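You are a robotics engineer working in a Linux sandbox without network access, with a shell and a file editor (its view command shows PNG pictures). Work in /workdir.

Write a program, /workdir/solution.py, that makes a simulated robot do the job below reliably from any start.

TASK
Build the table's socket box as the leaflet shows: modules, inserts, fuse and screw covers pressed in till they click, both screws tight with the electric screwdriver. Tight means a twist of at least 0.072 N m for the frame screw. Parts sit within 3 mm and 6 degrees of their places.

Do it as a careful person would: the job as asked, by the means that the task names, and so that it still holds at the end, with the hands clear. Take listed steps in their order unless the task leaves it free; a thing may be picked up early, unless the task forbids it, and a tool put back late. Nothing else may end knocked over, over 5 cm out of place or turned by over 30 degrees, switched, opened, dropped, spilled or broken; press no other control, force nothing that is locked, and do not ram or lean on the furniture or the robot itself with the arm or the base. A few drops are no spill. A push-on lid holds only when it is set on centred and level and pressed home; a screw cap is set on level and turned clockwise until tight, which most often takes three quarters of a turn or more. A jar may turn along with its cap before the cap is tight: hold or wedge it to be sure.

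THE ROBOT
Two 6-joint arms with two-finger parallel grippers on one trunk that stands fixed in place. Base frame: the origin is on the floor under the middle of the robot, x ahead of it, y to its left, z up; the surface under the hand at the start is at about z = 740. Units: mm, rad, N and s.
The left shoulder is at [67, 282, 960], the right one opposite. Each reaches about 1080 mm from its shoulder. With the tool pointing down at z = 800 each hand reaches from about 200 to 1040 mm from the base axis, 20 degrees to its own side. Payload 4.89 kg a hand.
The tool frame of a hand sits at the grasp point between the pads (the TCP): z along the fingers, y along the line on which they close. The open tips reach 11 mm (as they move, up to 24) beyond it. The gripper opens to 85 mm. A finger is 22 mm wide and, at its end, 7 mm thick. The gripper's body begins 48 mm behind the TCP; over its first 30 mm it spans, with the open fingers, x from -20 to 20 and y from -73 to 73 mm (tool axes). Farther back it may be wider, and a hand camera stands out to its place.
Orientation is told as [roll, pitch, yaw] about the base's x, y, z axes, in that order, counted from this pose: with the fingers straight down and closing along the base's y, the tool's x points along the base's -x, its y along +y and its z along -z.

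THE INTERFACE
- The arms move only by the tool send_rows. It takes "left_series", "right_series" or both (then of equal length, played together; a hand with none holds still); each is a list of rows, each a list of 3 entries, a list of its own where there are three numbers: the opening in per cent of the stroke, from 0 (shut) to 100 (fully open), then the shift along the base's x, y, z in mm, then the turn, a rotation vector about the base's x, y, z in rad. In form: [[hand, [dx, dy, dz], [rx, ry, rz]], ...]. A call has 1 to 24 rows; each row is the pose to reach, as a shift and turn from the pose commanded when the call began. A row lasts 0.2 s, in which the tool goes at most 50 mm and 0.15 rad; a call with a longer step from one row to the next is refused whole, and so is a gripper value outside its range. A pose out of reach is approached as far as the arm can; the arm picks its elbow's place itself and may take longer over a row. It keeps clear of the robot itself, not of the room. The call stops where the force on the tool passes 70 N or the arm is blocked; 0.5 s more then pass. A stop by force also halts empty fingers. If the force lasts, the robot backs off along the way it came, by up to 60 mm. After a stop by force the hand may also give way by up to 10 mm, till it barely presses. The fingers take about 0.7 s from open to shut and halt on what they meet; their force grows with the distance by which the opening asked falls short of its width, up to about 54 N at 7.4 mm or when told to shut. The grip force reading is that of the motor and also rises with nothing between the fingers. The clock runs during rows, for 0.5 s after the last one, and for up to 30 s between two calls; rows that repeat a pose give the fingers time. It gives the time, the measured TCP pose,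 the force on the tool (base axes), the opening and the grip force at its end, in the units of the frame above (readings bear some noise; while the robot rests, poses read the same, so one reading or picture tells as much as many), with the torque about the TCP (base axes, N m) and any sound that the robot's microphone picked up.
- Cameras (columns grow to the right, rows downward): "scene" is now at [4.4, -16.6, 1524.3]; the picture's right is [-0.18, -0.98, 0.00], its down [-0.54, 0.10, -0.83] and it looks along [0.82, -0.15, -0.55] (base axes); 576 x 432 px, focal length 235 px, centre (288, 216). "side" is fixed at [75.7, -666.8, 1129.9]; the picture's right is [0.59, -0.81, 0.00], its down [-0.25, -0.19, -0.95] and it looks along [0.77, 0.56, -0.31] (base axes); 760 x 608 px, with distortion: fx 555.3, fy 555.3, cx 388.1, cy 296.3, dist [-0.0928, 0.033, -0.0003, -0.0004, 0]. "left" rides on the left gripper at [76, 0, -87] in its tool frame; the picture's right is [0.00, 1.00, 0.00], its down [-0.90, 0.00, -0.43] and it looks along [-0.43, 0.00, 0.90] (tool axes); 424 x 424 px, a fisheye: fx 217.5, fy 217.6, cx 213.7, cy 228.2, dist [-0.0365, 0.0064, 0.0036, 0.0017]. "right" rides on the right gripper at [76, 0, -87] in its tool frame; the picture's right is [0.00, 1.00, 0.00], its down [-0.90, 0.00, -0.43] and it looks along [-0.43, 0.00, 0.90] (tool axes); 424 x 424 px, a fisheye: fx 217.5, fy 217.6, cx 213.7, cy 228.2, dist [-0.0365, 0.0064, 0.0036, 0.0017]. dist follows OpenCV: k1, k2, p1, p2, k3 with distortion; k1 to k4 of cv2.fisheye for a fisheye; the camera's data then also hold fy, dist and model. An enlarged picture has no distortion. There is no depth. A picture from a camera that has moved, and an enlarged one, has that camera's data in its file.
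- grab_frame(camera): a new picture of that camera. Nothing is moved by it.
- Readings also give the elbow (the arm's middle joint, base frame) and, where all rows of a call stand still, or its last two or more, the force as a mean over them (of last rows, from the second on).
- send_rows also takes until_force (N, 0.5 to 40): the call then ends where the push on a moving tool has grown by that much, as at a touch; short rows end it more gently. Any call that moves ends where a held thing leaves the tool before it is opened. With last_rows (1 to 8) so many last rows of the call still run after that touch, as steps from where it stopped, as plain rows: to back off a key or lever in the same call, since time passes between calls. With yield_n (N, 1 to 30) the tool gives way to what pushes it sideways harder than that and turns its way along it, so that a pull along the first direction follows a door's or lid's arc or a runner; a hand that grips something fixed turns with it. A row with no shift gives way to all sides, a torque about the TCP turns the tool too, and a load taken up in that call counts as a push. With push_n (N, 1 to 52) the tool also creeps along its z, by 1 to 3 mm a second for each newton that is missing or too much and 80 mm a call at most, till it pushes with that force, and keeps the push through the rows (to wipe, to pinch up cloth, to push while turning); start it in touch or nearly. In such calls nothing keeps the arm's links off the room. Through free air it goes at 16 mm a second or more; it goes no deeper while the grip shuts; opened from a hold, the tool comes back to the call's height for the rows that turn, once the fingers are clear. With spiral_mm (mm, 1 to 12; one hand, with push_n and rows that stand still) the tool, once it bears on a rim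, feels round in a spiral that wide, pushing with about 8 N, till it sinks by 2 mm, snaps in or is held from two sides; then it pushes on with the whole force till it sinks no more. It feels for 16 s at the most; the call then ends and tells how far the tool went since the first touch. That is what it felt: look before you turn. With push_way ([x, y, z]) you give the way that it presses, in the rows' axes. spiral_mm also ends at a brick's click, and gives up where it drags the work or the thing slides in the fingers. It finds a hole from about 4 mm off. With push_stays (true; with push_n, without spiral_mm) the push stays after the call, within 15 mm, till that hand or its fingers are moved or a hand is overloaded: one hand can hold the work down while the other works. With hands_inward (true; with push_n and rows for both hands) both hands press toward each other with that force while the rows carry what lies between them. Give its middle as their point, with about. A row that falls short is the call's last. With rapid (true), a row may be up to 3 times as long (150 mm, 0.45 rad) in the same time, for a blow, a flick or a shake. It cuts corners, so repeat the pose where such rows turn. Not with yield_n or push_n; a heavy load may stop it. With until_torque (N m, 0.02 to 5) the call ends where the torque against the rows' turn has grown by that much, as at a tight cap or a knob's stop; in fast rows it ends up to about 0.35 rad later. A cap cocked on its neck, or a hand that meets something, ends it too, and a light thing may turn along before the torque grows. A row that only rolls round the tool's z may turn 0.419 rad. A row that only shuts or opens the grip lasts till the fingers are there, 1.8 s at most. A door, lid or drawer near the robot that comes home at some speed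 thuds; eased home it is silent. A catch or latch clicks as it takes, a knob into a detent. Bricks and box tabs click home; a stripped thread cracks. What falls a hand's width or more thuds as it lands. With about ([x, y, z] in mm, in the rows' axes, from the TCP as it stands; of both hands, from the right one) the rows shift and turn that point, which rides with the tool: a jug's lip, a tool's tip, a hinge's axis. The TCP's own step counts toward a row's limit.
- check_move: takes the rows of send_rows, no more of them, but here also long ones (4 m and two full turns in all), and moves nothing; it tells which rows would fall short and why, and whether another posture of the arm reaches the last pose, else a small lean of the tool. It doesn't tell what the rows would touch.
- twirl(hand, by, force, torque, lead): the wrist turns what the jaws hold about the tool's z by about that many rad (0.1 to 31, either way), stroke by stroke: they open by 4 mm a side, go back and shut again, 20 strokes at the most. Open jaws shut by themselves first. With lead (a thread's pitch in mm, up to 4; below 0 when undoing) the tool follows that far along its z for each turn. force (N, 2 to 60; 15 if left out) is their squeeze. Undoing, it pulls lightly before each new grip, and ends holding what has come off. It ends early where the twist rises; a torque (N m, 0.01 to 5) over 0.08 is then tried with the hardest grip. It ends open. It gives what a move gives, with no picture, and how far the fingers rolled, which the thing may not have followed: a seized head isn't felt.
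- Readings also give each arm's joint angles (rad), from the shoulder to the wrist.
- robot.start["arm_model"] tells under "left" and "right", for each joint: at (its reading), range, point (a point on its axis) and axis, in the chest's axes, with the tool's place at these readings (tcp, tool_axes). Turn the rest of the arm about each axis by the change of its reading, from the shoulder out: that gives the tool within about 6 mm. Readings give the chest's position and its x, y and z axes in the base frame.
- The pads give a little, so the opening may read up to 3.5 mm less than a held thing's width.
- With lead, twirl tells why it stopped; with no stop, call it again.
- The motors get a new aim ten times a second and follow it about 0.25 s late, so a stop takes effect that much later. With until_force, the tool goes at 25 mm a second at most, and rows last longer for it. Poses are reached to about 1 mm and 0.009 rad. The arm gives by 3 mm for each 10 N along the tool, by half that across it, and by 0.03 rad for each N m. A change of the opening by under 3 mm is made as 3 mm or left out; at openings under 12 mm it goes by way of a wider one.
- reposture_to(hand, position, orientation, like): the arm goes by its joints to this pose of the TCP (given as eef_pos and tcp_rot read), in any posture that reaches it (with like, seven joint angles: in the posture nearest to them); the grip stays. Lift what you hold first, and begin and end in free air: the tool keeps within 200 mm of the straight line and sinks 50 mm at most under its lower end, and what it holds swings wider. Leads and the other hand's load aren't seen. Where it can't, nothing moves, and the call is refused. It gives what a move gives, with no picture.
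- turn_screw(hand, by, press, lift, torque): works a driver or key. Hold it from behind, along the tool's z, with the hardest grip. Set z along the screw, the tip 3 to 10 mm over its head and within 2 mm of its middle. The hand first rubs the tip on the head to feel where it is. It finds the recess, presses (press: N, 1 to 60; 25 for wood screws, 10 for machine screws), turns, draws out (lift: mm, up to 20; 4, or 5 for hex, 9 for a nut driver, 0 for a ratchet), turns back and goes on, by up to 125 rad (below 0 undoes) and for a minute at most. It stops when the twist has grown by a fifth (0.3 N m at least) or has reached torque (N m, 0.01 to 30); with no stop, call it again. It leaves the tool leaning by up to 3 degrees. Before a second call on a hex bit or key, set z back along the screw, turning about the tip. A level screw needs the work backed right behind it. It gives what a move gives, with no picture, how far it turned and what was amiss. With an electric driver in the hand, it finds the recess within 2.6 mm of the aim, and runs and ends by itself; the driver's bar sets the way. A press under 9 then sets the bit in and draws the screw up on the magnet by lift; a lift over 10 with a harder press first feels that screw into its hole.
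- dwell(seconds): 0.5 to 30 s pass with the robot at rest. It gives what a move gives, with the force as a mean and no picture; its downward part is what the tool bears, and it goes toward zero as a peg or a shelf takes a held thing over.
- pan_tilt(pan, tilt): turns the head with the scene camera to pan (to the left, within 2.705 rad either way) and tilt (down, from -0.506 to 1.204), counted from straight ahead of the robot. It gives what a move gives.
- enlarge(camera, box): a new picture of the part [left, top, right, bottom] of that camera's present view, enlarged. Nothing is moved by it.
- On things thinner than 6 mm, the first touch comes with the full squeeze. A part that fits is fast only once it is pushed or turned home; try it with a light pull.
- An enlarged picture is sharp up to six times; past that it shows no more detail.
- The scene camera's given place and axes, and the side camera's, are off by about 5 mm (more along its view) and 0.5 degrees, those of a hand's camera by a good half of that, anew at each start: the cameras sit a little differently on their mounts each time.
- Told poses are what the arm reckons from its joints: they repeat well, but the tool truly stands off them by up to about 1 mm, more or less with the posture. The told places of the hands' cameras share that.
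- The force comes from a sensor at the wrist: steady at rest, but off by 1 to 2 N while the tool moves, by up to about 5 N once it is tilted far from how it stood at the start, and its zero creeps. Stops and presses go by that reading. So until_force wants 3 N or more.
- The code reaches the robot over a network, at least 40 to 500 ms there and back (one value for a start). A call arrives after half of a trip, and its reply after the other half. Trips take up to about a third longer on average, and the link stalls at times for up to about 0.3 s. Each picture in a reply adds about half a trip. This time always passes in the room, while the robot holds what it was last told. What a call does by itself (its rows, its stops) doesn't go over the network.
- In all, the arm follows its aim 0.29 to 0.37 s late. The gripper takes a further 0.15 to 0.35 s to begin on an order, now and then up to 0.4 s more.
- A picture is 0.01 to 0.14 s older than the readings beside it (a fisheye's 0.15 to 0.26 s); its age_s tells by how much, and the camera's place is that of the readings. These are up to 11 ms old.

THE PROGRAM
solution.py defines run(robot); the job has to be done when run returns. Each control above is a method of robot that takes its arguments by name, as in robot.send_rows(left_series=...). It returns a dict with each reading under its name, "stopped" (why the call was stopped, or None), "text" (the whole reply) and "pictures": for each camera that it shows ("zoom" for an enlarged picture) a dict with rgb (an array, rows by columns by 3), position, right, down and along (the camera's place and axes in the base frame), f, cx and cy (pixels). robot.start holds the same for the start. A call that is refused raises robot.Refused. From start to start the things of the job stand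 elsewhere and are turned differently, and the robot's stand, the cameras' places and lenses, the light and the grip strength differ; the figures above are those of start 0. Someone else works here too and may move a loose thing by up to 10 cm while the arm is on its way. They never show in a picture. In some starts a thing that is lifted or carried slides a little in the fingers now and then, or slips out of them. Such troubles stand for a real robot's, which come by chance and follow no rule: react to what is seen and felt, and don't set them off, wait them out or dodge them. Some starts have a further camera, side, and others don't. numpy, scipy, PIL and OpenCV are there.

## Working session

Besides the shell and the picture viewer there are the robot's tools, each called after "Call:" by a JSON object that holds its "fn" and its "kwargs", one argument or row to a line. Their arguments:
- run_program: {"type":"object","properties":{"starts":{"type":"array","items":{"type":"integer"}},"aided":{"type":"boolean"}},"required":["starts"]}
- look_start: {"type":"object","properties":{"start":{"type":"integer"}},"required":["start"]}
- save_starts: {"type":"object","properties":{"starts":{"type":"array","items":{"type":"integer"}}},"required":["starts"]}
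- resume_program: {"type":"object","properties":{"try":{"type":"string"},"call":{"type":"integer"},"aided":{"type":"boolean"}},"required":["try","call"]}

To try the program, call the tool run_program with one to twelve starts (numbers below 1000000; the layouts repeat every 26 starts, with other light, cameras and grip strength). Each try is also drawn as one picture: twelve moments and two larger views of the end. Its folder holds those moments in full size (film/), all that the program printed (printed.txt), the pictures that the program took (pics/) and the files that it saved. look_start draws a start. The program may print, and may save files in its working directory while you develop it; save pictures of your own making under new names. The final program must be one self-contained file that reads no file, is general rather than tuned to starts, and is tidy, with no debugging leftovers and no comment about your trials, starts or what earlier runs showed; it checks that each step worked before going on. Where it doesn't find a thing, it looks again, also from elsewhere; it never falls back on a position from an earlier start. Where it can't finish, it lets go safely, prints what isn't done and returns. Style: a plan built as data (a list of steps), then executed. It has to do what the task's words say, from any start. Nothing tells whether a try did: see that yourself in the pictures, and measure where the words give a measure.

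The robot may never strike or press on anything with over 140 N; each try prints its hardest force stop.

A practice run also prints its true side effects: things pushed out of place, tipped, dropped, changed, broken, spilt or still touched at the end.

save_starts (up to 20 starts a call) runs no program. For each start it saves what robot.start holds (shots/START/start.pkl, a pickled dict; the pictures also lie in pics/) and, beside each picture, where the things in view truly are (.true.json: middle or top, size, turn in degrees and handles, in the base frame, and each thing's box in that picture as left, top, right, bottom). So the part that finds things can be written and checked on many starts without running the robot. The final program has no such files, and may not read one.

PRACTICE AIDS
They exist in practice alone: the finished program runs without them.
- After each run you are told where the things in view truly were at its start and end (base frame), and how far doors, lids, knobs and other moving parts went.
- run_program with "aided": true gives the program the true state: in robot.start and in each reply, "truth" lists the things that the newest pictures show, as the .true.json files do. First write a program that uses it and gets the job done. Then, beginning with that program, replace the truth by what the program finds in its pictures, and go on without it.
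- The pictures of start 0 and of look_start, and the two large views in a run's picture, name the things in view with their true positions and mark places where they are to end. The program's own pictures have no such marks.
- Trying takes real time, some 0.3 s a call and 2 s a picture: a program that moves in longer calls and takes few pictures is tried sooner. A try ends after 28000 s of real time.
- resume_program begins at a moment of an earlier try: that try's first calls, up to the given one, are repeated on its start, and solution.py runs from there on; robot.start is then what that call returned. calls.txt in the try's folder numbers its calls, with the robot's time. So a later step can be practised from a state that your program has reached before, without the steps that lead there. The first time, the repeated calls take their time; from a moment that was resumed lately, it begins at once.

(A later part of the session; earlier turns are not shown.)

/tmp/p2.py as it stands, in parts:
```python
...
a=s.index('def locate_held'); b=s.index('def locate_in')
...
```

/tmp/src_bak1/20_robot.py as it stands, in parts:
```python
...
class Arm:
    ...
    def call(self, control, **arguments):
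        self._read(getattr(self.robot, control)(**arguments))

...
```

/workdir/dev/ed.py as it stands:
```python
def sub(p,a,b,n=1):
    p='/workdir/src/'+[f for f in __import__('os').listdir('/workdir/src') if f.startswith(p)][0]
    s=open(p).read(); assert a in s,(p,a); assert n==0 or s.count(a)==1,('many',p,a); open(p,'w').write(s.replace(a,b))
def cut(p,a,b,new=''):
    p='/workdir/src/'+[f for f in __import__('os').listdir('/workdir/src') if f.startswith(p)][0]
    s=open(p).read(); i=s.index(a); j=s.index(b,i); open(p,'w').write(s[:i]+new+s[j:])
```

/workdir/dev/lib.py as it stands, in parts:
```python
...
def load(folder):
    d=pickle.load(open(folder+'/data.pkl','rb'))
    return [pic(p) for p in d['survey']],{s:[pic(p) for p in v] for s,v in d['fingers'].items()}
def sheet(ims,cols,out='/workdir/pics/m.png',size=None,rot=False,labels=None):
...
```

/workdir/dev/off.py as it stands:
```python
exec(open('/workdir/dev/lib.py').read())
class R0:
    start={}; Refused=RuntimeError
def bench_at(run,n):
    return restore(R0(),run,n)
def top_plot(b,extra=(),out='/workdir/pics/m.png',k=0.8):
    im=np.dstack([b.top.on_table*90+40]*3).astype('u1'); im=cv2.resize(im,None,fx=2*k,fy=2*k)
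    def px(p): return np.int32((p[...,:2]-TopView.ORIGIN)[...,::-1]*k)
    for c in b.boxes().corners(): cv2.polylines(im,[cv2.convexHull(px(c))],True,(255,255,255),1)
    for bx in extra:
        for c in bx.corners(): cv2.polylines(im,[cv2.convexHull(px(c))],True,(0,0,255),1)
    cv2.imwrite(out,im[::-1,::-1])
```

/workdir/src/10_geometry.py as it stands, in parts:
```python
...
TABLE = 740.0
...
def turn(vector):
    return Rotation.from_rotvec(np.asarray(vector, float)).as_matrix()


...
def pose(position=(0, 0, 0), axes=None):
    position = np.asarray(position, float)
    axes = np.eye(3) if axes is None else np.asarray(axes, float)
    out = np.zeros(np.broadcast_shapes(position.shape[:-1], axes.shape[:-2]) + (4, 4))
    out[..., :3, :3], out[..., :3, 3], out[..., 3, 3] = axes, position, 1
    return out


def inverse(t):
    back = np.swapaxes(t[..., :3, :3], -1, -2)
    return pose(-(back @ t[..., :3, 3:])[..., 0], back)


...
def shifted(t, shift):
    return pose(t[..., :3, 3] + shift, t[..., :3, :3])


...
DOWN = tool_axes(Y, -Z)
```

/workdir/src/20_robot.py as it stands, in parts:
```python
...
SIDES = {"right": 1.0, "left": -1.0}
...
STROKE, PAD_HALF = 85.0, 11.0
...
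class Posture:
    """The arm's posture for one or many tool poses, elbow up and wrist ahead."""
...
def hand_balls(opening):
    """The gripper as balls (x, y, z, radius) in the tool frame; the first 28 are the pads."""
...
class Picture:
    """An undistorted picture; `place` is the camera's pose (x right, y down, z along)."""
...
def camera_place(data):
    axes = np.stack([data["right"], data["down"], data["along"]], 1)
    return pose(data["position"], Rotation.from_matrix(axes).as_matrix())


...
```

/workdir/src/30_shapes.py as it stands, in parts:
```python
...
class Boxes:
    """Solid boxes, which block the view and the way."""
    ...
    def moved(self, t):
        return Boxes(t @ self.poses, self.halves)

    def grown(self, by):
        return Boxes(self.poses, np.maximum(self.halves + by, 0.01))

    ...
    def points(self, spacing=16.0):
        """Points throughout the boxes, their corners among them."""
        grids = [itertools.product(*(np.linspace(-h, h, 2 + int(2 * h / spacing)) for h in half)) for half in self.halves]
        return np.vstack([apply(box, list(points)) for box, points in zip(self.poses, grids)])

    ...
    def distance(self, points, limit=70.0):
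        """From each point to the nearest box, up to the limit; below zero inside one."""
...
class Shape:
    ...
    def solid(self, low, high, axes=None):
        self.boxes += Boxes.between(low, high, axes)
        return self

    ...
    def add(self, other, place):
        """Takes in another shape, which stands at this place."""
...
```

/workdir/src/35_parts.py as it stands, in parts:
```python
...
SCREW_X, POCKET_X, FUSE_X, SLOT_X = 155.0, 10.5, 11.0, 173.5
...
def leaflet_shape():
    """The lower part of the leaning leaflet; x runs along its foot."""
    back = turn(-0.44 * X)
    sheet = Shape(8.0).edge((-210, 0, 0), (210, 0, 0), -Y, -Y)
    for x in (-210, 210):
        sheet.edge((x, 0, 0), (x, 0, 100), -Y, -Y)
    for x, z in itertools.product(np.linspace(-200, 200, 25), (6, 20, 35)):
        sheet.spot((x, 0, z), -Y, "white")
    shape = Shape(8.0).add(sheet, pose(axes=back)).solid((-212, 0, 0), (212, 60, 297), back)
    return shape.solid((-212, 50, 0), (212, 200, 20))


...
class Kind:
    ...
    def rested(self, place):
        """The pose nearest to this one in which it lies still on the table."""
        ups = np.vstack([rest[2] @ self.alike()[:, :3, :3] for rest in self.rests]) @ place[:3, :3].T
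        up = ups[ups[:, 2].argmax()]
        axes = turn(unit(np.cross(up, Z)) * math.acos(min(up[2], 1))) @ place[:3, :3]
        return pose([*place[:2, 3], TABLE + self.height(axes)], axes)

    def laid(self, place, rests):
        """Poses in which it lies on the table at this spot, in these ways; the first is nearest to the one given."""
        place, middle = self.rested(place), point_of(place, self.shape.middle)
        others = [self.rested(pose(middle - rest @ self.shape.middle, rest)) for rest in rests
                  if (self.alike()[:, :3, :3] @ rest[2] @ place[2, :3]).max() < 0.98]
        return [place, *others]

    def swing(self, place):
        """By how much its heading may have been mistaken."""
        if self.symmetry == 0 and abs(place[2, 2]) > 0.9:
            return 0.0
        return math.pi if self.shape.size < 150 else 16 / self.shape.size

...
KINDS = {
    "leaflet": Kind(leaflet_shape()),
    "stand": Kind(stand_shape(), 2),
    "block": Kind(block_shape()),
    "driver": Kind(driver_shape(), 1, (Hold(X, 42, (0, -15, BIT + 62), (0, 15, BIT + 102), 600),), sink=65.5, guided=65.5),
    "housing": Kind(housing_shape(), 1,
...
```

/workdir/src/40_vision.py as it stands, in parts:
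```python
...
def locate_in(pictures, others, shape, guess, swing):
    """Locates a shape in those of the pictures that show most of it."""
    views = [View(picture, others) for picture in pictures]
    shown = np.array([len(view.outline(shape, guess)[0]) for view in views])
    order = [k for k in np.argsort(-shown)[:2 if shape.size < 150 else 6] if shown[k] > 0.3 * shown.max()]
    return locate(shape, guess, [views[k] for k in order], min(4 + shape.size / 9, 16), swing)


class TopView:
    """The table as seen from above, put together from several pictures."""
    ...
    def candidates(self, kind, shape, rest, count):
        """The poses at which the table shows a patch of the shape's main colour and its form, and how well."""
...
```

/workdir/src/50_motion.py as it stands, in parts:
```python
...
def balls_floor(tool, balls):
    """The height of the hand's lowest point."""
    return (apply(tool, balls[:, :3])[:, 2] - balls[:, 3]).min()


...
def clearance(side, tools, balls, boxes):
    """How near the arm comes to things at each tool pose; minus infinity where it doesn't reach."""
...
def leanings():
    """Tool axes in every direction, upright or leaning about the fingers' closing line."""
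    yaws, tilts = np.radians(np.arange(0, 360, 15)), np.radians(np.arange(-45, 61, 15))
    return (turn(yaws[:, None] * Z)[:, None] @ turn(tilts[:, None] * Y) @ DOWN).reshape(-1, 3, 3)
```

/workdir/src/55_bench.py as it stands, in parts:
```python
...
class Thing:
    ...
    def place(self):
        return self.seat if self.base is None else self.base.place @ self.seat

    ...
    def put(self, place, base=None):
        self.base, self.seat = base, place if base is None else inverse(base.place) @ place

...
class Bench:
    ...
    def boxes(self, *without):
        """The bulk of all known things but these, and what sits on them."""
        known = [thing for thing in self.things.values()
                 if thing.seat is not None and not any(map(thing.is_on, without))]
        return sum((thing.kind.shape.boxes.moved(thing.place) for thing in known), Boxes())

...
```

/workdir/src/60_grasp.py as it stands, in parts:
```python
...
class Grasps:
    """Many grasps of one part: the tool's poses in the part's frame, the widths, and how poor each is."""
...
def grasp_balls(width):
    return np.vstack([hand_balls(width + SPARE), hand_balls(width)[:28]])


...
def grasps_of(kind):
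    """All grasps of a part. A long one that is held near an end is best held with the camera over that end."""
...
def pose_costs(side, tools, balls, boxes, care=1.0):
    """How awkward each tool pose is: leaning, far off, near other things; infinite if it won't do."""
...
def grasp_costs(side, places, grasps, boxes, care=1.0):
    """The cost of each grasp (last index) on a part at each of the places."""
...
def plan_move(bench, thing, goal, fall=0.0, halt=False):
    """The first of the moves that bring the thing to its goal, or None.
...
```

```bash
cd /workdir; cat >> dev/off.py <<'EOF'
def run_survey(run, first=0):
    """The 12 overview pictures of the survey that begins at or after this call."""
    st=pickle.load(open(sorted(glob.glob(f'/workdir/runs/{run}/ck*.pkl'))[0],'rb')); out=[]
    for f in sorted(glob.glob(f'/workdir/runs/{run}/pics/*_zoom.json'),key=lambda f:int(os.path.basename(f).split('_')[0])):
        if int(os.path.basename(f).split('_')[0])<first: continue
        d=json.load(open(f)); P=camera_place(d)
        if not (P[2,3]>1080 and d['f']<480): 
            continue
        side='right' if len(out)<6 else 'left'; a=st['arms'][side]
        rgb=cv2.imread(f[:-4]+'png')[:,:,::-1].copy()
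        cam=P
        # the zoom's axes are those of the camera
        tool=cam@inverse(a['mount'])
        out.append(Picture(rgb,cam@a['camera_fix'],d['f'],np.array([d['cx'],d['cy']])-0.5,tool,STROKE,a['table']))
        if len(out)==12: break
    return out
EOF
cat > /tmp/t.py <<'EOF'
exec(open('/workdir/dev/off.py').read())
for f in sorted(glob.glob('runs/052_start19/pics/0[0-3]*_zoom.json')): d=json.load(open(f)); print(f[-13:],d['position'],d['f'])
S=run_survey('052_start19'); print(len(S))
sheet([p.rgb for p in S],4,size=300,rot=True)
top=TopView(S,Boxes()); k=KINDS['leaflet']
for found,match in top.candidates(k,k.shape,k.rests[0],5):
    print(found[:3,3],match,[ (lambda r:(r[0][:3,3].round(),r[1]))(locate_in(S,Boxes(),k.shape,g,k.swing(g))) for g in k.laid(found,())])
EOF
python3 /tmp/t.py
```

```text
006_zoom.json [693.9, -520.7, 1121.5] 289.7
007_zoom.json [693.8, -520.4, 1121.4] 347.1
009_zoom.json [693.9, -312.2, 1121.3] 347.1
011_zoom.json [693.7, -104.9, 1121.6] 347.1
014_zoom.json [804.4, -105.1, 1100.0] 387.4
016_zoom.json [804.8, -312.4, 1099.7] 385.9
018_zoom.json [804.1, -520.8, 1099.8] 387.4
022_zoom.json [694.9, 521.2, 1121.8] 288.6
023_zoom.json [694.9, 521.2, 1121.5] 347.1
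026_zoom.json [695.1, 313.8, 1122.0] 347.1
028_zoom.json [694.5, 106.3, 1121.2] 347.1
030_zoom.json [806.1, 105.8, 1099.8] 389.8
033_zoom.json [805.5, 313.3, 1100.2] 389.8
035_zoom.json [806.0, 521.9, 1100.6] 388.5
12
[1012.    -14.    765.56] 0.83813506 [(array([1012.,  -14.,  766.]), 0.0)]
[994.    20.   765.56] 0.78262347 [(array([1005.,    2.,  765.]), 0.6741139884279264)]
[802.    78.   765.56] 0.77656144 [(array([817.,  95., 765.]), 0.47625631422793024)]
[784.    44.   765.56] 0.76150286 [(array([770.,  57., 766.]), 0.6368972153393853)]
[994.   -48.   765.56] 0.751048 [(array([1003.,  -31.,  765.]), 0.6457445980974919)]
```

View /workdir/pics/m.png

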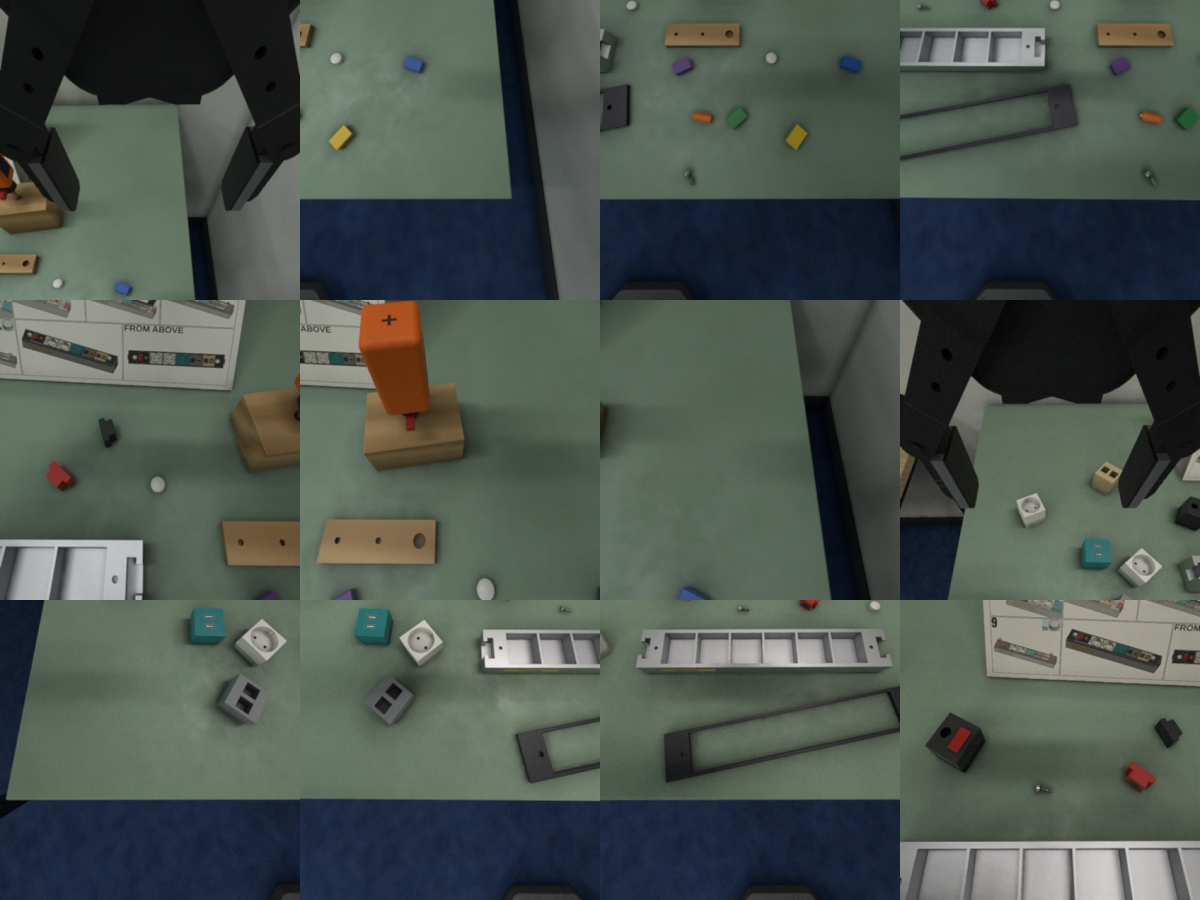

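```bash
cd /workdir; sed -i "s/d\['f'\]<480/300<d['f']<480/" dev/off.py; cat > /tmp/e.py <<'EOF'
exec(open('/workdir/dev/ed.py').read())
sub('35', '''.solid((-212, 0, 0), (212, 60, 297), back)
    return shape.solid((-212, 50, 0), (212, 200, 20))''', '''.solid((-212, 0, 29), (212, 60, 297), back)
    return shape.solid((-212, 2, 0), (212, 200, 4)).solid((-212, 12, 0), (212, 200, 25))''')
EOF
python3 /tmp/e.py; cat > dev/t50.py <<'EOF'
exec(open('/workdir/dev/off.py').read())
k=KINDS['leaflet']
for run in sys.argv[1:]:
    S=run_survey(run); top=TopView(S,Boxes()); out=[]
    for found,match in top.candidates(k,k.shape,k.rests[0],6):
        P,sc=locate_in(S,Boxes(),k.shape,found,k.swing(found)); out.append(f"{P[0,3]:.0f},{P[1,3]:.0f},{np.degrees(np.arctan2(P[1,0],P[0,0])):.0f} {match:.2f}*{sc:.2f}")
    print(run[4:],' | '.join(out),flush=True)
EOF
(python3 dev/t50.py $(cd runs; ls -d 051_*) > /tmp/a1.txt 2>&1 & python3 dev/t50.py $(cd runs; ls -d 052_*) > /tmp/a2.txt 2>&1; wait); cat /tmp/a1.txt /tmp/a2.txt
```

```text
start0 1104,-2,-98 0.66*0.87 | 1108,22,-98 0.59*0.75 | 1100,-35,-98 0.56*0.70 | 1113,61,-98 0.51*0.70 | 1095,-72,-98 0.48*0.64 | 980,-47,-95 0.47*0.46
start1 1041,63,-91 0.55*0.86 | 1042,91,-91 0.50*0.71 | 1041,43,-91 0.47*0.68 | 1043,148,-92 0.46*0.60 | 1040,-10,-91 0.44*0.59 | 1044,185,-91 0.41*0.55
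start11 1056,100,-89 0.50*0.87 | 1057,81,-89 0.48*0.67 | 1057,36,-89 0.42*0.58 | 1059,-23,-92 0.40*0.45 | 1056,127,-89 0.39*0.64 | 816,84,-92 0.38*0.61
start12 1016,191,-94 0.57*0.83 | 1018,218,-94 0.51*0.67 | 1015,169,-94 0.50*0.67 | 1012,132,-94 0.46*0.60 | 1021,265,-94 0.44*0.61 | 1024,311,-94 0.40*0.57
start13 1024,104,-95 0.57*0.85 | 1031,174,-95 0.52*0.66 | 1035,226,-95 0.51*0.63 | 1021,67,-95 0.50*0.65 | 1026,124,-95 0.48*0.69 | 1039,272,-95 0.48*0.52
start3 1044,77,-87 0.54*0.84 | 1043,94,-87 0.49*0.68 | 1045,52,-87 0.48*0.68 | 1040,144,-87 0.43*0.59 | 1048,-5,-87 0.42*0.59 | 853,77,-95 0.40*0.52
start4 1042,89,-89 0.55*0.90 | 1043,71,-89 0.48*0.74 | 1041,118,-89 0.47*0.68 | 1044,30,-89 0.45*0.67 | 1040,156,-89 0.44*0.64 | 1045,-57,-89 0.41*0.55
start5 1022,36,-101 0.57*0.81 | 1018,13,-101 0.51*0.62 | 1028,65,-101 0.48*0.62 | 1002,-70,-101 0.45*0.57 | 1039,120,-100 0.45*0.50 | 1045,153,-100 0.41*0.50
start6 1030,76,-93 0.58*0.85 | 1028,50,-93 0.50*0.71 | 1031,100,-93 0.49*0.71 | 1033,143,-93 0.45*0.61 | 1024,-33,-93 0.44*0.65 | 1036,194,-93 0.40*0.53
start7 1027,-20,-93 0.58*0.91 | 1028,-4,-93 0.52*0.72 | 1026,-58,-93 0.50*0.70 | 1030,37,-93 0.46*0.64 | 1022,-128,-93 0.44*0.68 | 1033,83,-93 0.43*0.58
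start8 1016,195,-90 0.56*0.90 | 1015,218,-90 0.50*0.72 | 1016,171,-90 0.50*0.71 | 1015,262,-90 0.45*0.63 | 1016,125,-90 0.44*0.65 | 1015,70,-90 0.40*0.52
start9 1038,171,-87 0.55*0.91 | 1038,187,-87 0.50*0.74 | 1040,134,-87 0.49*0.70 | 1033,275,-87 0.46*0.66 | 1029,379,-87 0.45*0.51 | 1036,230,-87 0.44*0.67
start14 1055,1,-92 0.57*0.91 | 1055,-23,-92 0.52*0.73 | 1056,18,-92 0.50*0.76 | 1057,58,-92 0.46*0.68 | 1052,-106,-92 0.46*0.66 | 1060,129,-92 0.43*0.53
start15 1001,117,-91 0.55*0.84 | 1001,91,-90 0.51*0.68 | 1001,145,-91 0.48*0.67 | 1001,191,-91 0.44*0.59 | 1000,47,-90 0.43*0.57 | 999,-96,-90 0.40*0.39
start16 1057,-143,-89 0.48*0.79 | 1058,-177,-89 0.43*0.61 | 826,-77,-86 0.40*0.57 | 1055,-39,-89 0.39*0.52 | 1059,-251,-89 0.39*0.59 | 1059,-269,-89 0.38*0.52
start17 1050,151,-95 0.58*0.86 | 1049,141,-95 0.52*0.77 | 1053,188,-95 0.52*0.65 | 1045,95,-95 0.46*0.58 | 1057,236,-95 0.46*0.62 | 1061,273,-95 0.42*0.58
start18 1015,163,-90 0.57*0.92 | 1016,186,-90 0.51*0.73 | 1016,105,-90 0.46*0.65 | 1015,229,-90 0.44*0.64 | 1016,272,-90 0.41*0.58 | 1016,37,-90 0.40*0.56
start19 1018,-15,-93 0.57*0.83 | 1020,8,-93 0.52*0.71 | 1018,-32,-93 0.50*0.69 | 1022,52,-93 0.46*0.62 | 1015,-71,-93 0.44*0.63 | 1024,89,-93 0.40*0.56
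start20 1057,-47,-102 0.55*0.82 | 1062,-26,-102 0.52*0.74 | 1053,-72,-102 0.48*0.69 | 1073,25,-102 0.47*0.69 | 1083,70,-102 0.43*0.62 | 1045,-107,-102 0.42*0.64
start21 1002,135,-90 0.54*0.84 | 1001,159,-90 0.48*0.67 | 1002,110,-90 0.48*0.71 | 1001,201,-90 0.43*0.60 | 811,284,-89 0.43*0.39 | 995,260,175 0.42*0.45
start22 1085,39,-85 0.60*0.88 | 1084,62,-85 0.56*0.78 | 1089,-2,-85 0.53*0.72 | 1094,-68,-85 0.48*0.67 | 1080,106,-85 0.47*0.62 | 870,58,-90 0.43*0.56
start23 1049,165,-99 0.56*0.92 | 1054,194,-99 0.50*0.72 | 1047,148,-99 0.49*0.74 | 1041,108,-99 0.44*0.67 | 1059,231,-99 0.44*0.66 | 1068,286,-99 0.43*0.60
start24 1022,196,-90 0.56*0.91 | 1022,177,-90 0.50*0.73 | 1022,219,-90 0.50*0.73 | 1022,138,-90 0.44*0.65 | 1023,262,-90 0.43*0.64 | 1022,57,-90 0.41*0.51
start25 1051,35,-89 0.56*0.87 | 1052,11,-89 0.50*0.69 | 1051,52,-89 0.49*0.71 | 1051,126,-89 0.45*0.53 | 1052,-35,-89 0.45*0.61 | 1053,-91,-89 0.43*0.52
```

```bash
cd /workdir; tail -12 runs/052_start24/trace.txt | cut -c1-200; cat > /tmp/t.py <<'EOF'
exec(open('/workdir/dev/off.py').read())
b=bench_at('052_start24',229)
for k in ('leaflet','stand','driver','grommet','housing','block'): print(k,b[k].place[:3,3].round())
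print({s:(a.aim[:3,3].round(),a.opening,a.aim[:3,2].round(2)) for s,a in b.arms.items()})
top_plot(b)
EOF
python3 /tmp/t.py
```

```text
      r n6 d[-1.00e-01 -2.08e+02  1.00e-01] at [ 869.4 -580.3 1034.7] err [-0.6 -0.3 -0.3] [ 2.  2. -7.] F[-1.  0. -1.] w85.3   
      r n12 d[-409.9  130.    15. ] at [ 460.1 -449.5 1050.3] err [0.1 0.5 0.3] [-6. -5.  1.] F[-0. -0. -0.] w85.3   
      l n8 d[279.9   9.8 -15.1] at [ 740.3  459.6 1034.6] err [ 0.3 -0.4 -0.4] [ 0. -2.  0.] F[-0. -0. -0.] w85.3   
      l n6 d[-0.000e+00 -2.079e+02  1.000e-01] at [ 739.5  252.  1035.4] err [-0.5  0.   0.4] [ 0. -2.  0.] F[ 0.  0. -0.] w85.3   
      l n6 d[ 1.00e-01 -2.08e+02 -1.00e-01] at [ 740.    43.6 1034.5] err [ 0.  -0.4 -0.5] [-2. -2. -0.] F[ 0.  0. -0.] w85.3   
      l n5 d[1.3e+02 1.0e-01 1.0e-01] at [ 869.7   43.8 1035.2] err [-0.3 -0.2  0.2] [-2.  2. -0.] F[-0. -0. -1.] w85.3   
      l n6 d[  0. 208.  -0.] at [ 870.2  252.2 1035.1] err [0.2 0.2 0.1] [-2.  2. -0.] F[ 0. -0. -1.] w85.3   
      l n6 d[ -0. 208.  -0.] at [ 869.5  460.4 1035.3] err [-0.5  0.4  0.3] [-2.  2. -0.] F[ 0. -1. -0.] w85.3   
      l n11 d[-409.9  -10.1   15. ] at [ 460.1  450.3 1050.1] err [0.1 0.3 0.1] [-1. -5. -4.] F[1. 0. 0.] w85.3   
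      r n2 d[0. 0. 0.] at [ 460.1 -449.8 1050.3] err [0.08 0.12 0.25] [-3. -4.  1.] F[-0.  0. -1.] w85.3   
      l n2 d[0. 0. 0.] at [ 460.1  450.3 1049.8] err [ 0.08  0.25 -0.22] [-1. -1. -2.] F[1. 0. 0.] w85.3   
ck 229 end
leaflet [1005.  199.  767.]
stand [ 928. -192.  775.]
driver [ 928. -192.  745.]
grommet [1047. -100.  753.]
housing [825.  79. 759.]
block [ 822. -191.  749.]
{'right': (array([ 460., -450., 1050.]), 85.3, array([ 0., -0., -1.])), 'left': (array([ 460.,  450., 1050.]), 85.3, array([ 0., -0., -1.]))}
```

View /workdir/runs/052_start24/film.png

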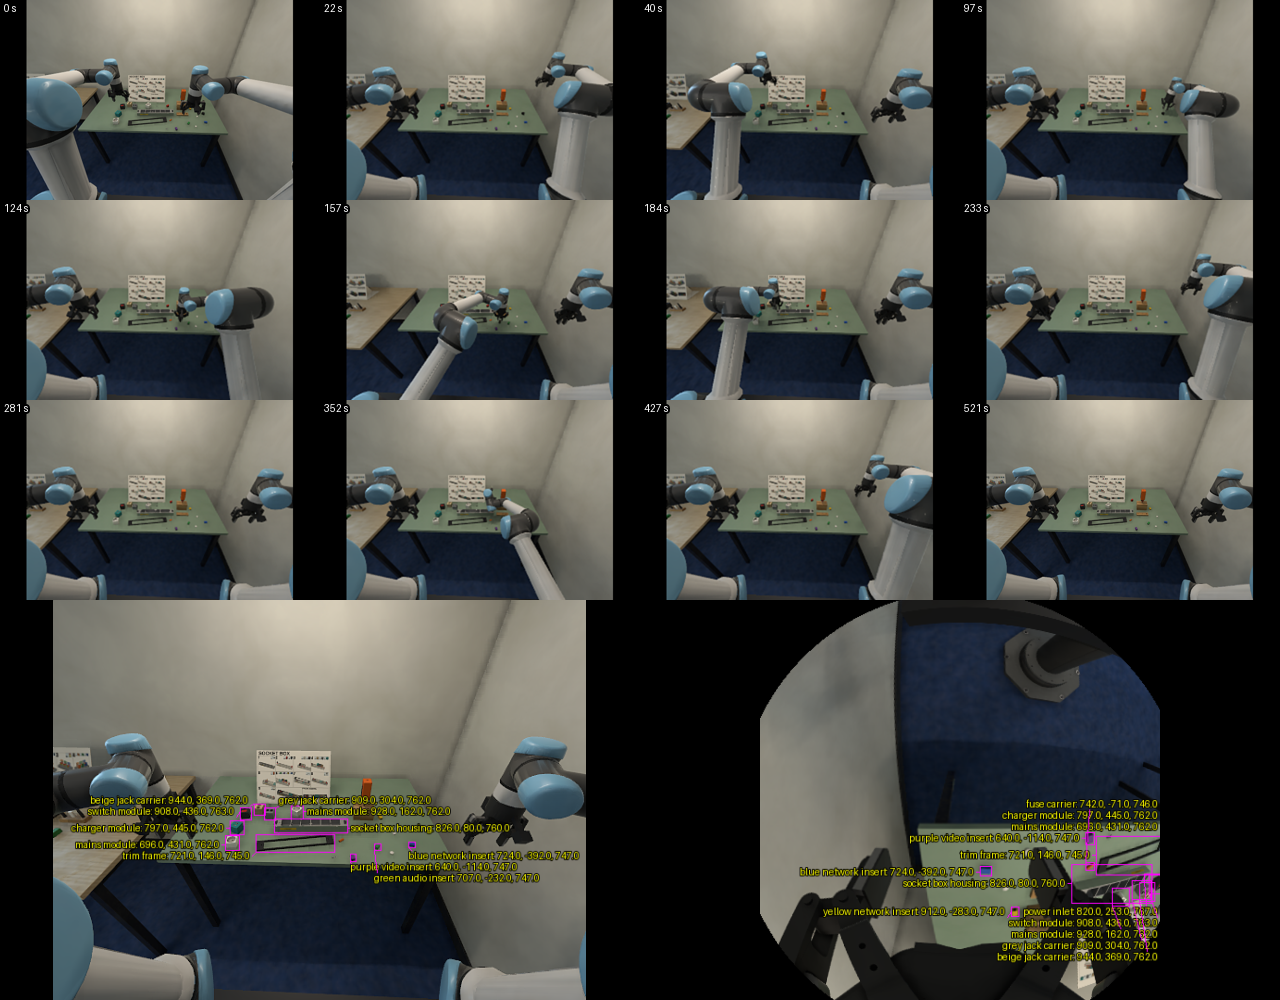

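```bash
cd /workdir; cat > /tmp/t.py <<'EOF'
exec(open('/workdir/dev/off.py').read())
b=bench_at('052_start24',229)
b['leaflet'].put(pose([1022,196,740],b['leaflet'].place[:3,:3]))
t=b['grommet']; G=grasps_of(t.kind)
for xy in ((1017,-87),(1047,-100)):
  t.put(pose([*xy,753],turn(math.radians(-149)*Z)))
  tools=t.place@G.tools
  lean=np.degrees(np.arccos(-tools[:,2,2].clip(-1,1)))
  for side in SIDES:
    fair=(lean<80)&(np.abs(tools[:,2,1])<0.2)
    P=Posture(side,shifted(tools,35*Z)); ok=fair&P.ok
    print(xy,side,fair.sum(),ok.sum())
    seen=set()
    for k in np.flatnonzero(ok):
        key=tuple(tools[k,:3,:3].round(1).ravel())
        r={n:float(clearance(side,tools[k][None],grasp_balls(G.widths[k]),b[n].kind.shape.boxes.moved(b[n].place).grown(1))[0].round(1)) for n in ('driver','stand','leaflet','housing','block')}
        if key in seen: continue
        seen.add(key)
        print('   w',G.widths[k],'point',tools[k,:3,2].round(2),'x',tools[k,:3,0].round(1),'str',P.stretch[k].round(),'roll',P.roll[k].round(1),r)
  print(plan_move(b,t,shifted(b['housing'].place@pose((SLOT_X,0,7)),16*Z)))
EOF
python3 /tmp/t.py
```

```text
(1017, -87) right 708 137
   w 30 point [ 0.43  0.26 -0.87] x [0.7 0.4 0.5] str 787.0 roll 2.8 {'driver': -18.7, 'stand': 10.2, 'leaflet': 11.9, 'housing': 11.9, 'block': 11.9}
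   w 30 point [ 0.61  0.36 -0.71] x [0.6 0.4 0.7] str 749.0 roll 2.8 {'driver': -24.9, 'stand': -19.6, 'leaflet': 8.0, 'housing': 8.0, 'block': 8.0}
   w 30 point [ 0.74  0.45 -0.5 ] x [0.4 0.3 0.9] str 737.0 roll 2.9 {'driver': -18.8, 'stand': -33.2, 'leaflet': 4.7, 'housing': 4.7, 'block': 4.7}
   w 30 point [ 0.43  0.26 -0.87] x [-0.7 -0.4 -0.5] str 787.0 roll -0.3 {'driver': -18.7, 'stand': -11.9, 'leaflet': 11.9, 'housing': 11.9, 'block': 11.9}
   w 30 point [ 0.61  0.36 -0.71] x [-0.6 -0.4 -0.7] str 749.0 roll -0.3 {'driver': -24.9, 'stand': -25.8, 'leaflet': 8.0, 'housing': 8.0, 'block': 8.0}
   w 30 point [ 0.74  0.45 -0.5 ] x [-0.4 -0.3 -0.9] str 737.0 roll -0.2 {'driver': -19.0, 'stand': -26.7, 'leaflet': -19.0, 'housing': -19.0, 'block': -19.0}
   w 30 point [ 0.83  0.5  -0.26] x [-0.2 -0.1 -1. ] str 753.0 roll -0.1 {'driver': -65.7, 'stand': -65.7, 'leaflet': -65.7, 'housing': -65.7, 'block': -65.7}
(1017, -87) left 708 0
None
(1047, -100) right 708 107
   w 30 point [ 0.61  0.36 -0.71] x [0.6 0.4 0.7] str 774.0 roll 2.8 {'driver': -50.6, 'stand': -19.7, 'leaflet': 8.0, 'housing': 8.0, 'block': 8.0}
   w 30 point [ 0.74  0.45 -0.5 ] x [0.4 0.3 0.9] str 762.0 roll 2.9 {'driver': -37.5, 'stand': -44.5, 'leaflet': 4.7, 'housing': 4.7, 'block': -3.8}
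   w 30 point [ 0.61  0.36 -0.71] x [-0.6 -0.4 -0.7] str 774.0 roll -0.3 {'driver': -50.6, 'stand': -50.0, 'leaflet': 8.0, 'housing': 8.0, 'block': 8.0}
   w 30 point [ 0.74  0.45 -0.5 ] x [-0.4 -0.3 -0.9] str 762.0 roll -0.2 {'driver': -37.5, 'stand': -45.2, 'leaflet': -19.0, 'housing': -19.0, 'block': -19.0}
   w 30 point [ 0.83  0.5  -0.26] x [-0.2 -0.1 -1. ] str 778.0 roll -0.1 {'driver': -65.7, 'stand': -65.7, 'leaflet': -65.7, 'housing': -65.7, 'block': -65.7}
   w 20 point [ 0.43  0.26 -0.87] x [0.7 0.4 0.5] str 800.0 roll 2.8 {'driver': -33.5, 'stand': 2.7, 'leaflet': 4.0, 'housing': 4.0, 'block': 4.0}
   w 20 point [ 0.43  0.26 -0.87] x [-0.7 -0.4 -0.5] str 800.0 roll -0.4 {'driver': -33.5, 'stand': -19.3, 'leaflet': 4.0, 'housing': 4.0, 'block': 4.0}
(1047, -100) left 708 0
None
```

```bash
cd /workdir; cat > /tmp/t.py <<'EOF'
exec(open('/workdir/dev/off.py').read())
b=bench_at('052_start24',229)
b['leaflet'].put(pose([1022,196,740],b['leaflet'].place[:3,:3]))
t=b['grommet']
yaws, tilts = np.radians(np.arange(0, 360, 5)), np.radians(np.arange(-60, 61, 7.5))
L=(turn(yaws[:, None] * Z)[:, None] @ turn(tilts[:, None] * Y) @ DOWN).reshape(-1, 3, 3)
for xy in ((1017,-87),(1047,-100)):
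  tools=pose([*xy,758],L)
  for side in SIDES:
    c=pose_costs(side,tools,hand_balls(44),b.boxes(t))
    print(xy,side,[(round(np.degrees(np.arctan2(tools[k,1,2],tools[k,0,2]))),round(np.degrees(np.arccos(-tools[k,2,2]))),int(tools[k,2,0]>0),round(c[k],1)) for k in np.argsort(c)[:14] if np.isfinite(c[k])])
# map of graspability for the tee, over yaws
G=grasps_of(t.kind); B=b.boxes(t)
for x in range(1100,880,-30):
    row=''
    for y in range(90,-400,-30):
        if B.distance(np.array([[x,y,750.]]))[0]<20: row+='  #'; continue
        pl=pose([x,y,753],turn(np.radians(np.arange(0,180,30))[:,None]*Z))
        c=np.minimum(*[grasp_costs(s,pl,G[::3],B).min(1) for s in SIDES])
        row+='%3d'%np.isfinite(c).sum()
    print(x,row)
EOF
python3 /tmp/t.py
```

```text
(1017, -87) right []
(1017, -87) left []
(1047, -100) right []
(1047, -100) left []
1100   #  #  #  #  #  0  0  0  0  2  2  2  4  4  4  4  6
1070   #  #  #  #  #  0  2  0  0  0  3  4  6  6  6  6  6
1040   #  #  #  #  #  2  2  2  0  0  0  4  6  6  6  6  6
1010   #  #  #  #  6  6  3  1  0  0  0  3  5  6  6  6  6
980   6  6  6  6  6  6  4  0  #  #  #  #  3  5  6  6  6
950   #  #  6  6  6  6  4  1  #  #  #  #  6  6  6  6  6
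920   6  6  6  6  6  6  6  #  #  #  #  #  #  #  6  6  6
890   6  6  6  6  6  6  6  #  #  #  #  #  #  #  6  6  6
```

```bash
cd /workdir; grep -v '^      ' runs/052_start22/trace.txt | cut -c1-150 | head -22; echo ...; grep -v '^      ' runs/052_start22/trace.txt | grep -v 'take: \|line up' | cut -c1-150 | sed -n '/fit in the fuse/,/ck .* 10 fit/p' | head -70
```

```text
  #0 inspect housing 0.82 lead 5.0 [ 0.3 -0.  -0.6] true-est [0.  0.2 0.6] tilt 0/0
ck 34 1 fit in the inlet
  #1 inspect inlet 0.89 lead 4.5 [ 1.  -0.6 -0.8] true-est [-0.2  0.   0.8] tilt 0/0
inlet: r w30 15>15 c2.1 via [702. 104.] z1
  #2 confirm inlet 0.84 [ 0.4  0.4 -1. ]
  take: touched None floor 12.1 force [-1.  0.  2.]
  take: width 30.0 force [-1.  0.  1.] seat [-0.1  0.1  0.4]
  #3 held 0.83 [-0.2 -0.  -0. ] -0.1 true-est [ 0.4 -0.   0.4] tilt 0/0
  set down True -0.8
  #4 inspect inlet 0.87 lead 4.9 [ 0.4  0.2 -1. ] true-est [ 0.1 -0.   1. ] tilt 0/1
inlet: l w17 0>0 c0.2
  #5 confirm inlet 0.87 [ 0.  -0.2 -0.9]
  take: touched None floor 14.9 force [0. 0. 0.]
  take: width 16.8 force [ 0. -0.  0.] seat [-0.1 -0.5  0.3]
  #6 held 0.88 [-0.  -0.1  0.1] -0.0 true-est [-0.4  0.2  0.4] tilt 0/0
  #7 confirm housing 0.92 [-0.5  0.  -0.2]
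  line up [-0.68  0.6   0.15] 0.006
  in: touched False sunk 14.3 of 14.3 force [1. 0. 0.] 
  press left lean 0: first -0.4, at 20 N -0.5 [-5.  1. 21.] 
ck 84 2 fit in the grommet
  #8 inspect grommet 0.95 lead 6.5 [ 0.2  0.3 -0.5] true-est [0.6 0.1 0.5] tilt 0/0
grommet: r w17 0>0 c0.2
...
ck 420 9 fit in the fuse
  #60 inspect fuse 0.87 lead 5.0 [ 0.7 -0.6 -0. ] true-est [0.4 0.2 0. ] tilt 90/90
shove fuse right [ 0. 20.  0.] cost -1.21
  #61 inspect fuse 0.85 lead 5.0 [ 2.4 -9.3  0.1] true-est [ 0.5  1.  -0.1] tilt 90/90
  #62 round fuse 0.83 lead 5.0 [ 2.7 -8.7 -0.4] true-est [0.2 0.3 0.4] tilt 90/90
shove fuse right [-5. 19.  0.] cost -1.03
  #66 inspect fuse 0.86 lead 5.0 [ 2.2 -3.6  0. ] true-est [-0.2  0.8 -0. ] tilt 90/90
  #67 round fuse 0.85 lead 5.0 [ 2.3 -2.6 -0.2] true-est [-0.3 -0.2  0.2] tilt 90/90
shove fuse right [-5. 19.  0.] cost -0.16
  #71 inspect fuse 0.85 lead 5.0 [ 3.8 -3.2 -0.2] true-est [-0.1  0.7  0.2] tilt 90/90
  #72 round fuse 0.85 lead 5.0 [ 4.1 -2.4 -0.9] true-est [-0.4 -0.   0.9] tilt 90/90
shove fuse left [ -5. -19.   0.] cost -0.72
  #76 inspect fuse 0.79 lead 5.0 [ 3.6  6.4 -0.2] true-est [-0.1  0.9  0.2] tilt 90/90
  #77 round fuse 0.82 lead 5.0 [ 3.6  6.9 -0.7] true-est [-0.1  0.4  0.7] tilt 90/90
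shove fuse right [-5. 19.  0.] cost -0.20
  #81 inspect fuse 0.90 lead 5.0 [ 2.4 -1.5 -0.8] true-est [-0.4 -0.3  0.8] tilt 90/90
  #82 round fuse 0.86 lead 5.0 [ 2.4 -2.1 -0.8] true-est [-0.4  0.3  0.8] tilt 90/90
relocate housing 947 > 872 at [878. 328.] cost 125 []
  #86 inspect housing 0.89 lead 5.0 [-1.  -0.1  0. ] true-est [ 0.3  0.  -0. ] tilt 0/0
housing: l w56 15>15 c0.3
  #87 confirm housing 0.86 [ 0.9 -0.6  0.1]
  #88 held 0.74 [-0.  -0.1  0. ] -0.0 true-est [ 0.   1.  -0.5] tilt 0/0
  set down True 0.0
  #89 inspect fuse 0.80 lead 5.0 [ 0.5 -0.4 -0.7] true-est [-0.2  0.4  0.7] tilt 90/90
fuse: l w12 45>45 c5.4 via [766. 264.] z0
  #90 confirm fuse 0.87 [ 0.2 -0.4 -0.4]
  #91 held 0.67 [ 0.3 -0.1  0.1] 0.0 true-est [ 0.4 -0.3  0.7] tilt 90/90
  set down True -0.6
  #92 inspect fuse 0.88 lead 5.0 [-0.1 -0.6 -0.8] true-est [0.  0.3 0.8] tilt 90/90
fuse: l w12 60>-30 c2.3
  #93 confirm fuse 0.88 [ 0.  -0.4  0.2]
  #94 held 0.79 [ 0.1 -0.   0.2] -0.0 true-est [-0.  -0.1 -0.2] tilt 1/0
  #95 confirm housing 0.78 [ 0.5 -0.2 -1. ]
  base 0.74 [-0.6  0.  -0. ]
  in: touched True sunk 6.7 of 9.0 force [ 1. -1. -0.] 
  press left lean 0: first 13.5, at 30 N -0.2 [-4. -1. 30.] heard: snap
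ck 626 10 fit in the blue insert
```

```bash
cd /workdir; cat > /tmp/t.py <<'EOF'
exec(open('/workdir/dev/off.py').read())
def pinches(thing):
    body = thing.kind.shape.boxes.moved(thing.place).points(6)
    middle, rows = body.mean(0), []
    for axes, aside, share in itertools.product(leanings(), (0, -5, 5), (0.15, 0.4)):
        spans = (body - middle) @ axes[:, 1]
        width = 2 * math.ceil(np.ptp(spans) / 2)
        spot = middle + (spans.max() + spans.min()) / 2 * axes[:, 1] + aside * np.cross(axes[:, 1], Z)
        tool = pose(spot, axes)
        sink = balls_floor(tool, hand_balls(width)[:28]) - TABLE - share * np.ptp(body[:, 2])
        rows.append((inverse(thing.place) @ shifted(tool, -sink / axes[2, 2] * axes[:, 2]), width, share + 0.04 * abs(aside)))
    return Grasps(*map(np.array, zip(*rows)))
def test(b,t):
    t0=time.time(); G=pinches(t); B=b.boxes(t)
    for side in SIDES:
        c=grasp_costs(side,t.place,G,B)+G.costs; tools=t.place@G.tools
        print(t.name,t.place[:3,3].round(),side,np.isfinite(c).sum(),[(round(np.degrees(np.arctan2(tools[k,1,2],tools[k,0,2]))),round(np.degrees(np.arccos(-tools[k,2,2]))),int(G.widths[k]),float(round(c[k],1))) for k in np.argsort(c)[:6] if np.isfinite(c[k])],round(time.time()-t0,1))
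b=bench_at('052_start24',229)
b['leaflet'].put(pose([1022,196,740],b['leaflet'].place[:3,:3]))
t=b['grommet']
for xy in ((1017,-87),(1047,-100)):
    t.put(pose([*xy,753],turn(math.radians(-149)*Z))); test(b,t)
b=bench_at('052_start22',420); b['leaflet'].put(pose([1085,39,740],b['leaflet'].place[:3,:3])); t=b['fuse']; t.put(t.kind.rested(t.place)); test(b,t); print(b['stand'].place[:3,3]); top_plot(b)
EOF
python3 /tmp/t.py
```

```text
grommet [1017.  -87.  753.] right 26 [(-15, 45, 30, 0.7), (-15, 45, 30, 0.8), (-15, 45, 30, 0.8), (-15, 45, 30, 0.9), (0, 30, 32, 0.9), (-15, 45, 30, 1.0)] 0.1
grommet [1017.  -87.  753.] left 0 [] 0.1
grommet [1047. -100.  753.] right 4 [(0, 45, 32, 1.4), (0, 45, 32, 1.6), (0, 45, 32, 1.7), (0, 45, 32, 1.8)] 0.1
grommet [1047. -100.  753.] left 0 [] 0.1
fuse [944. -34. 746.] right 12 [(0, 15, 28, 0.6), (0, 15, 28, 0.7), (15, 15, 28, 0.8), (15, 15, 28, 0.9), (0, 15, 28, 1.2), (0, 15, 28, 1.3)] 0.1
fuse [944. -34. 746.] left 0 [] 0.1
[ 972.02 -246.04  775.16]
```

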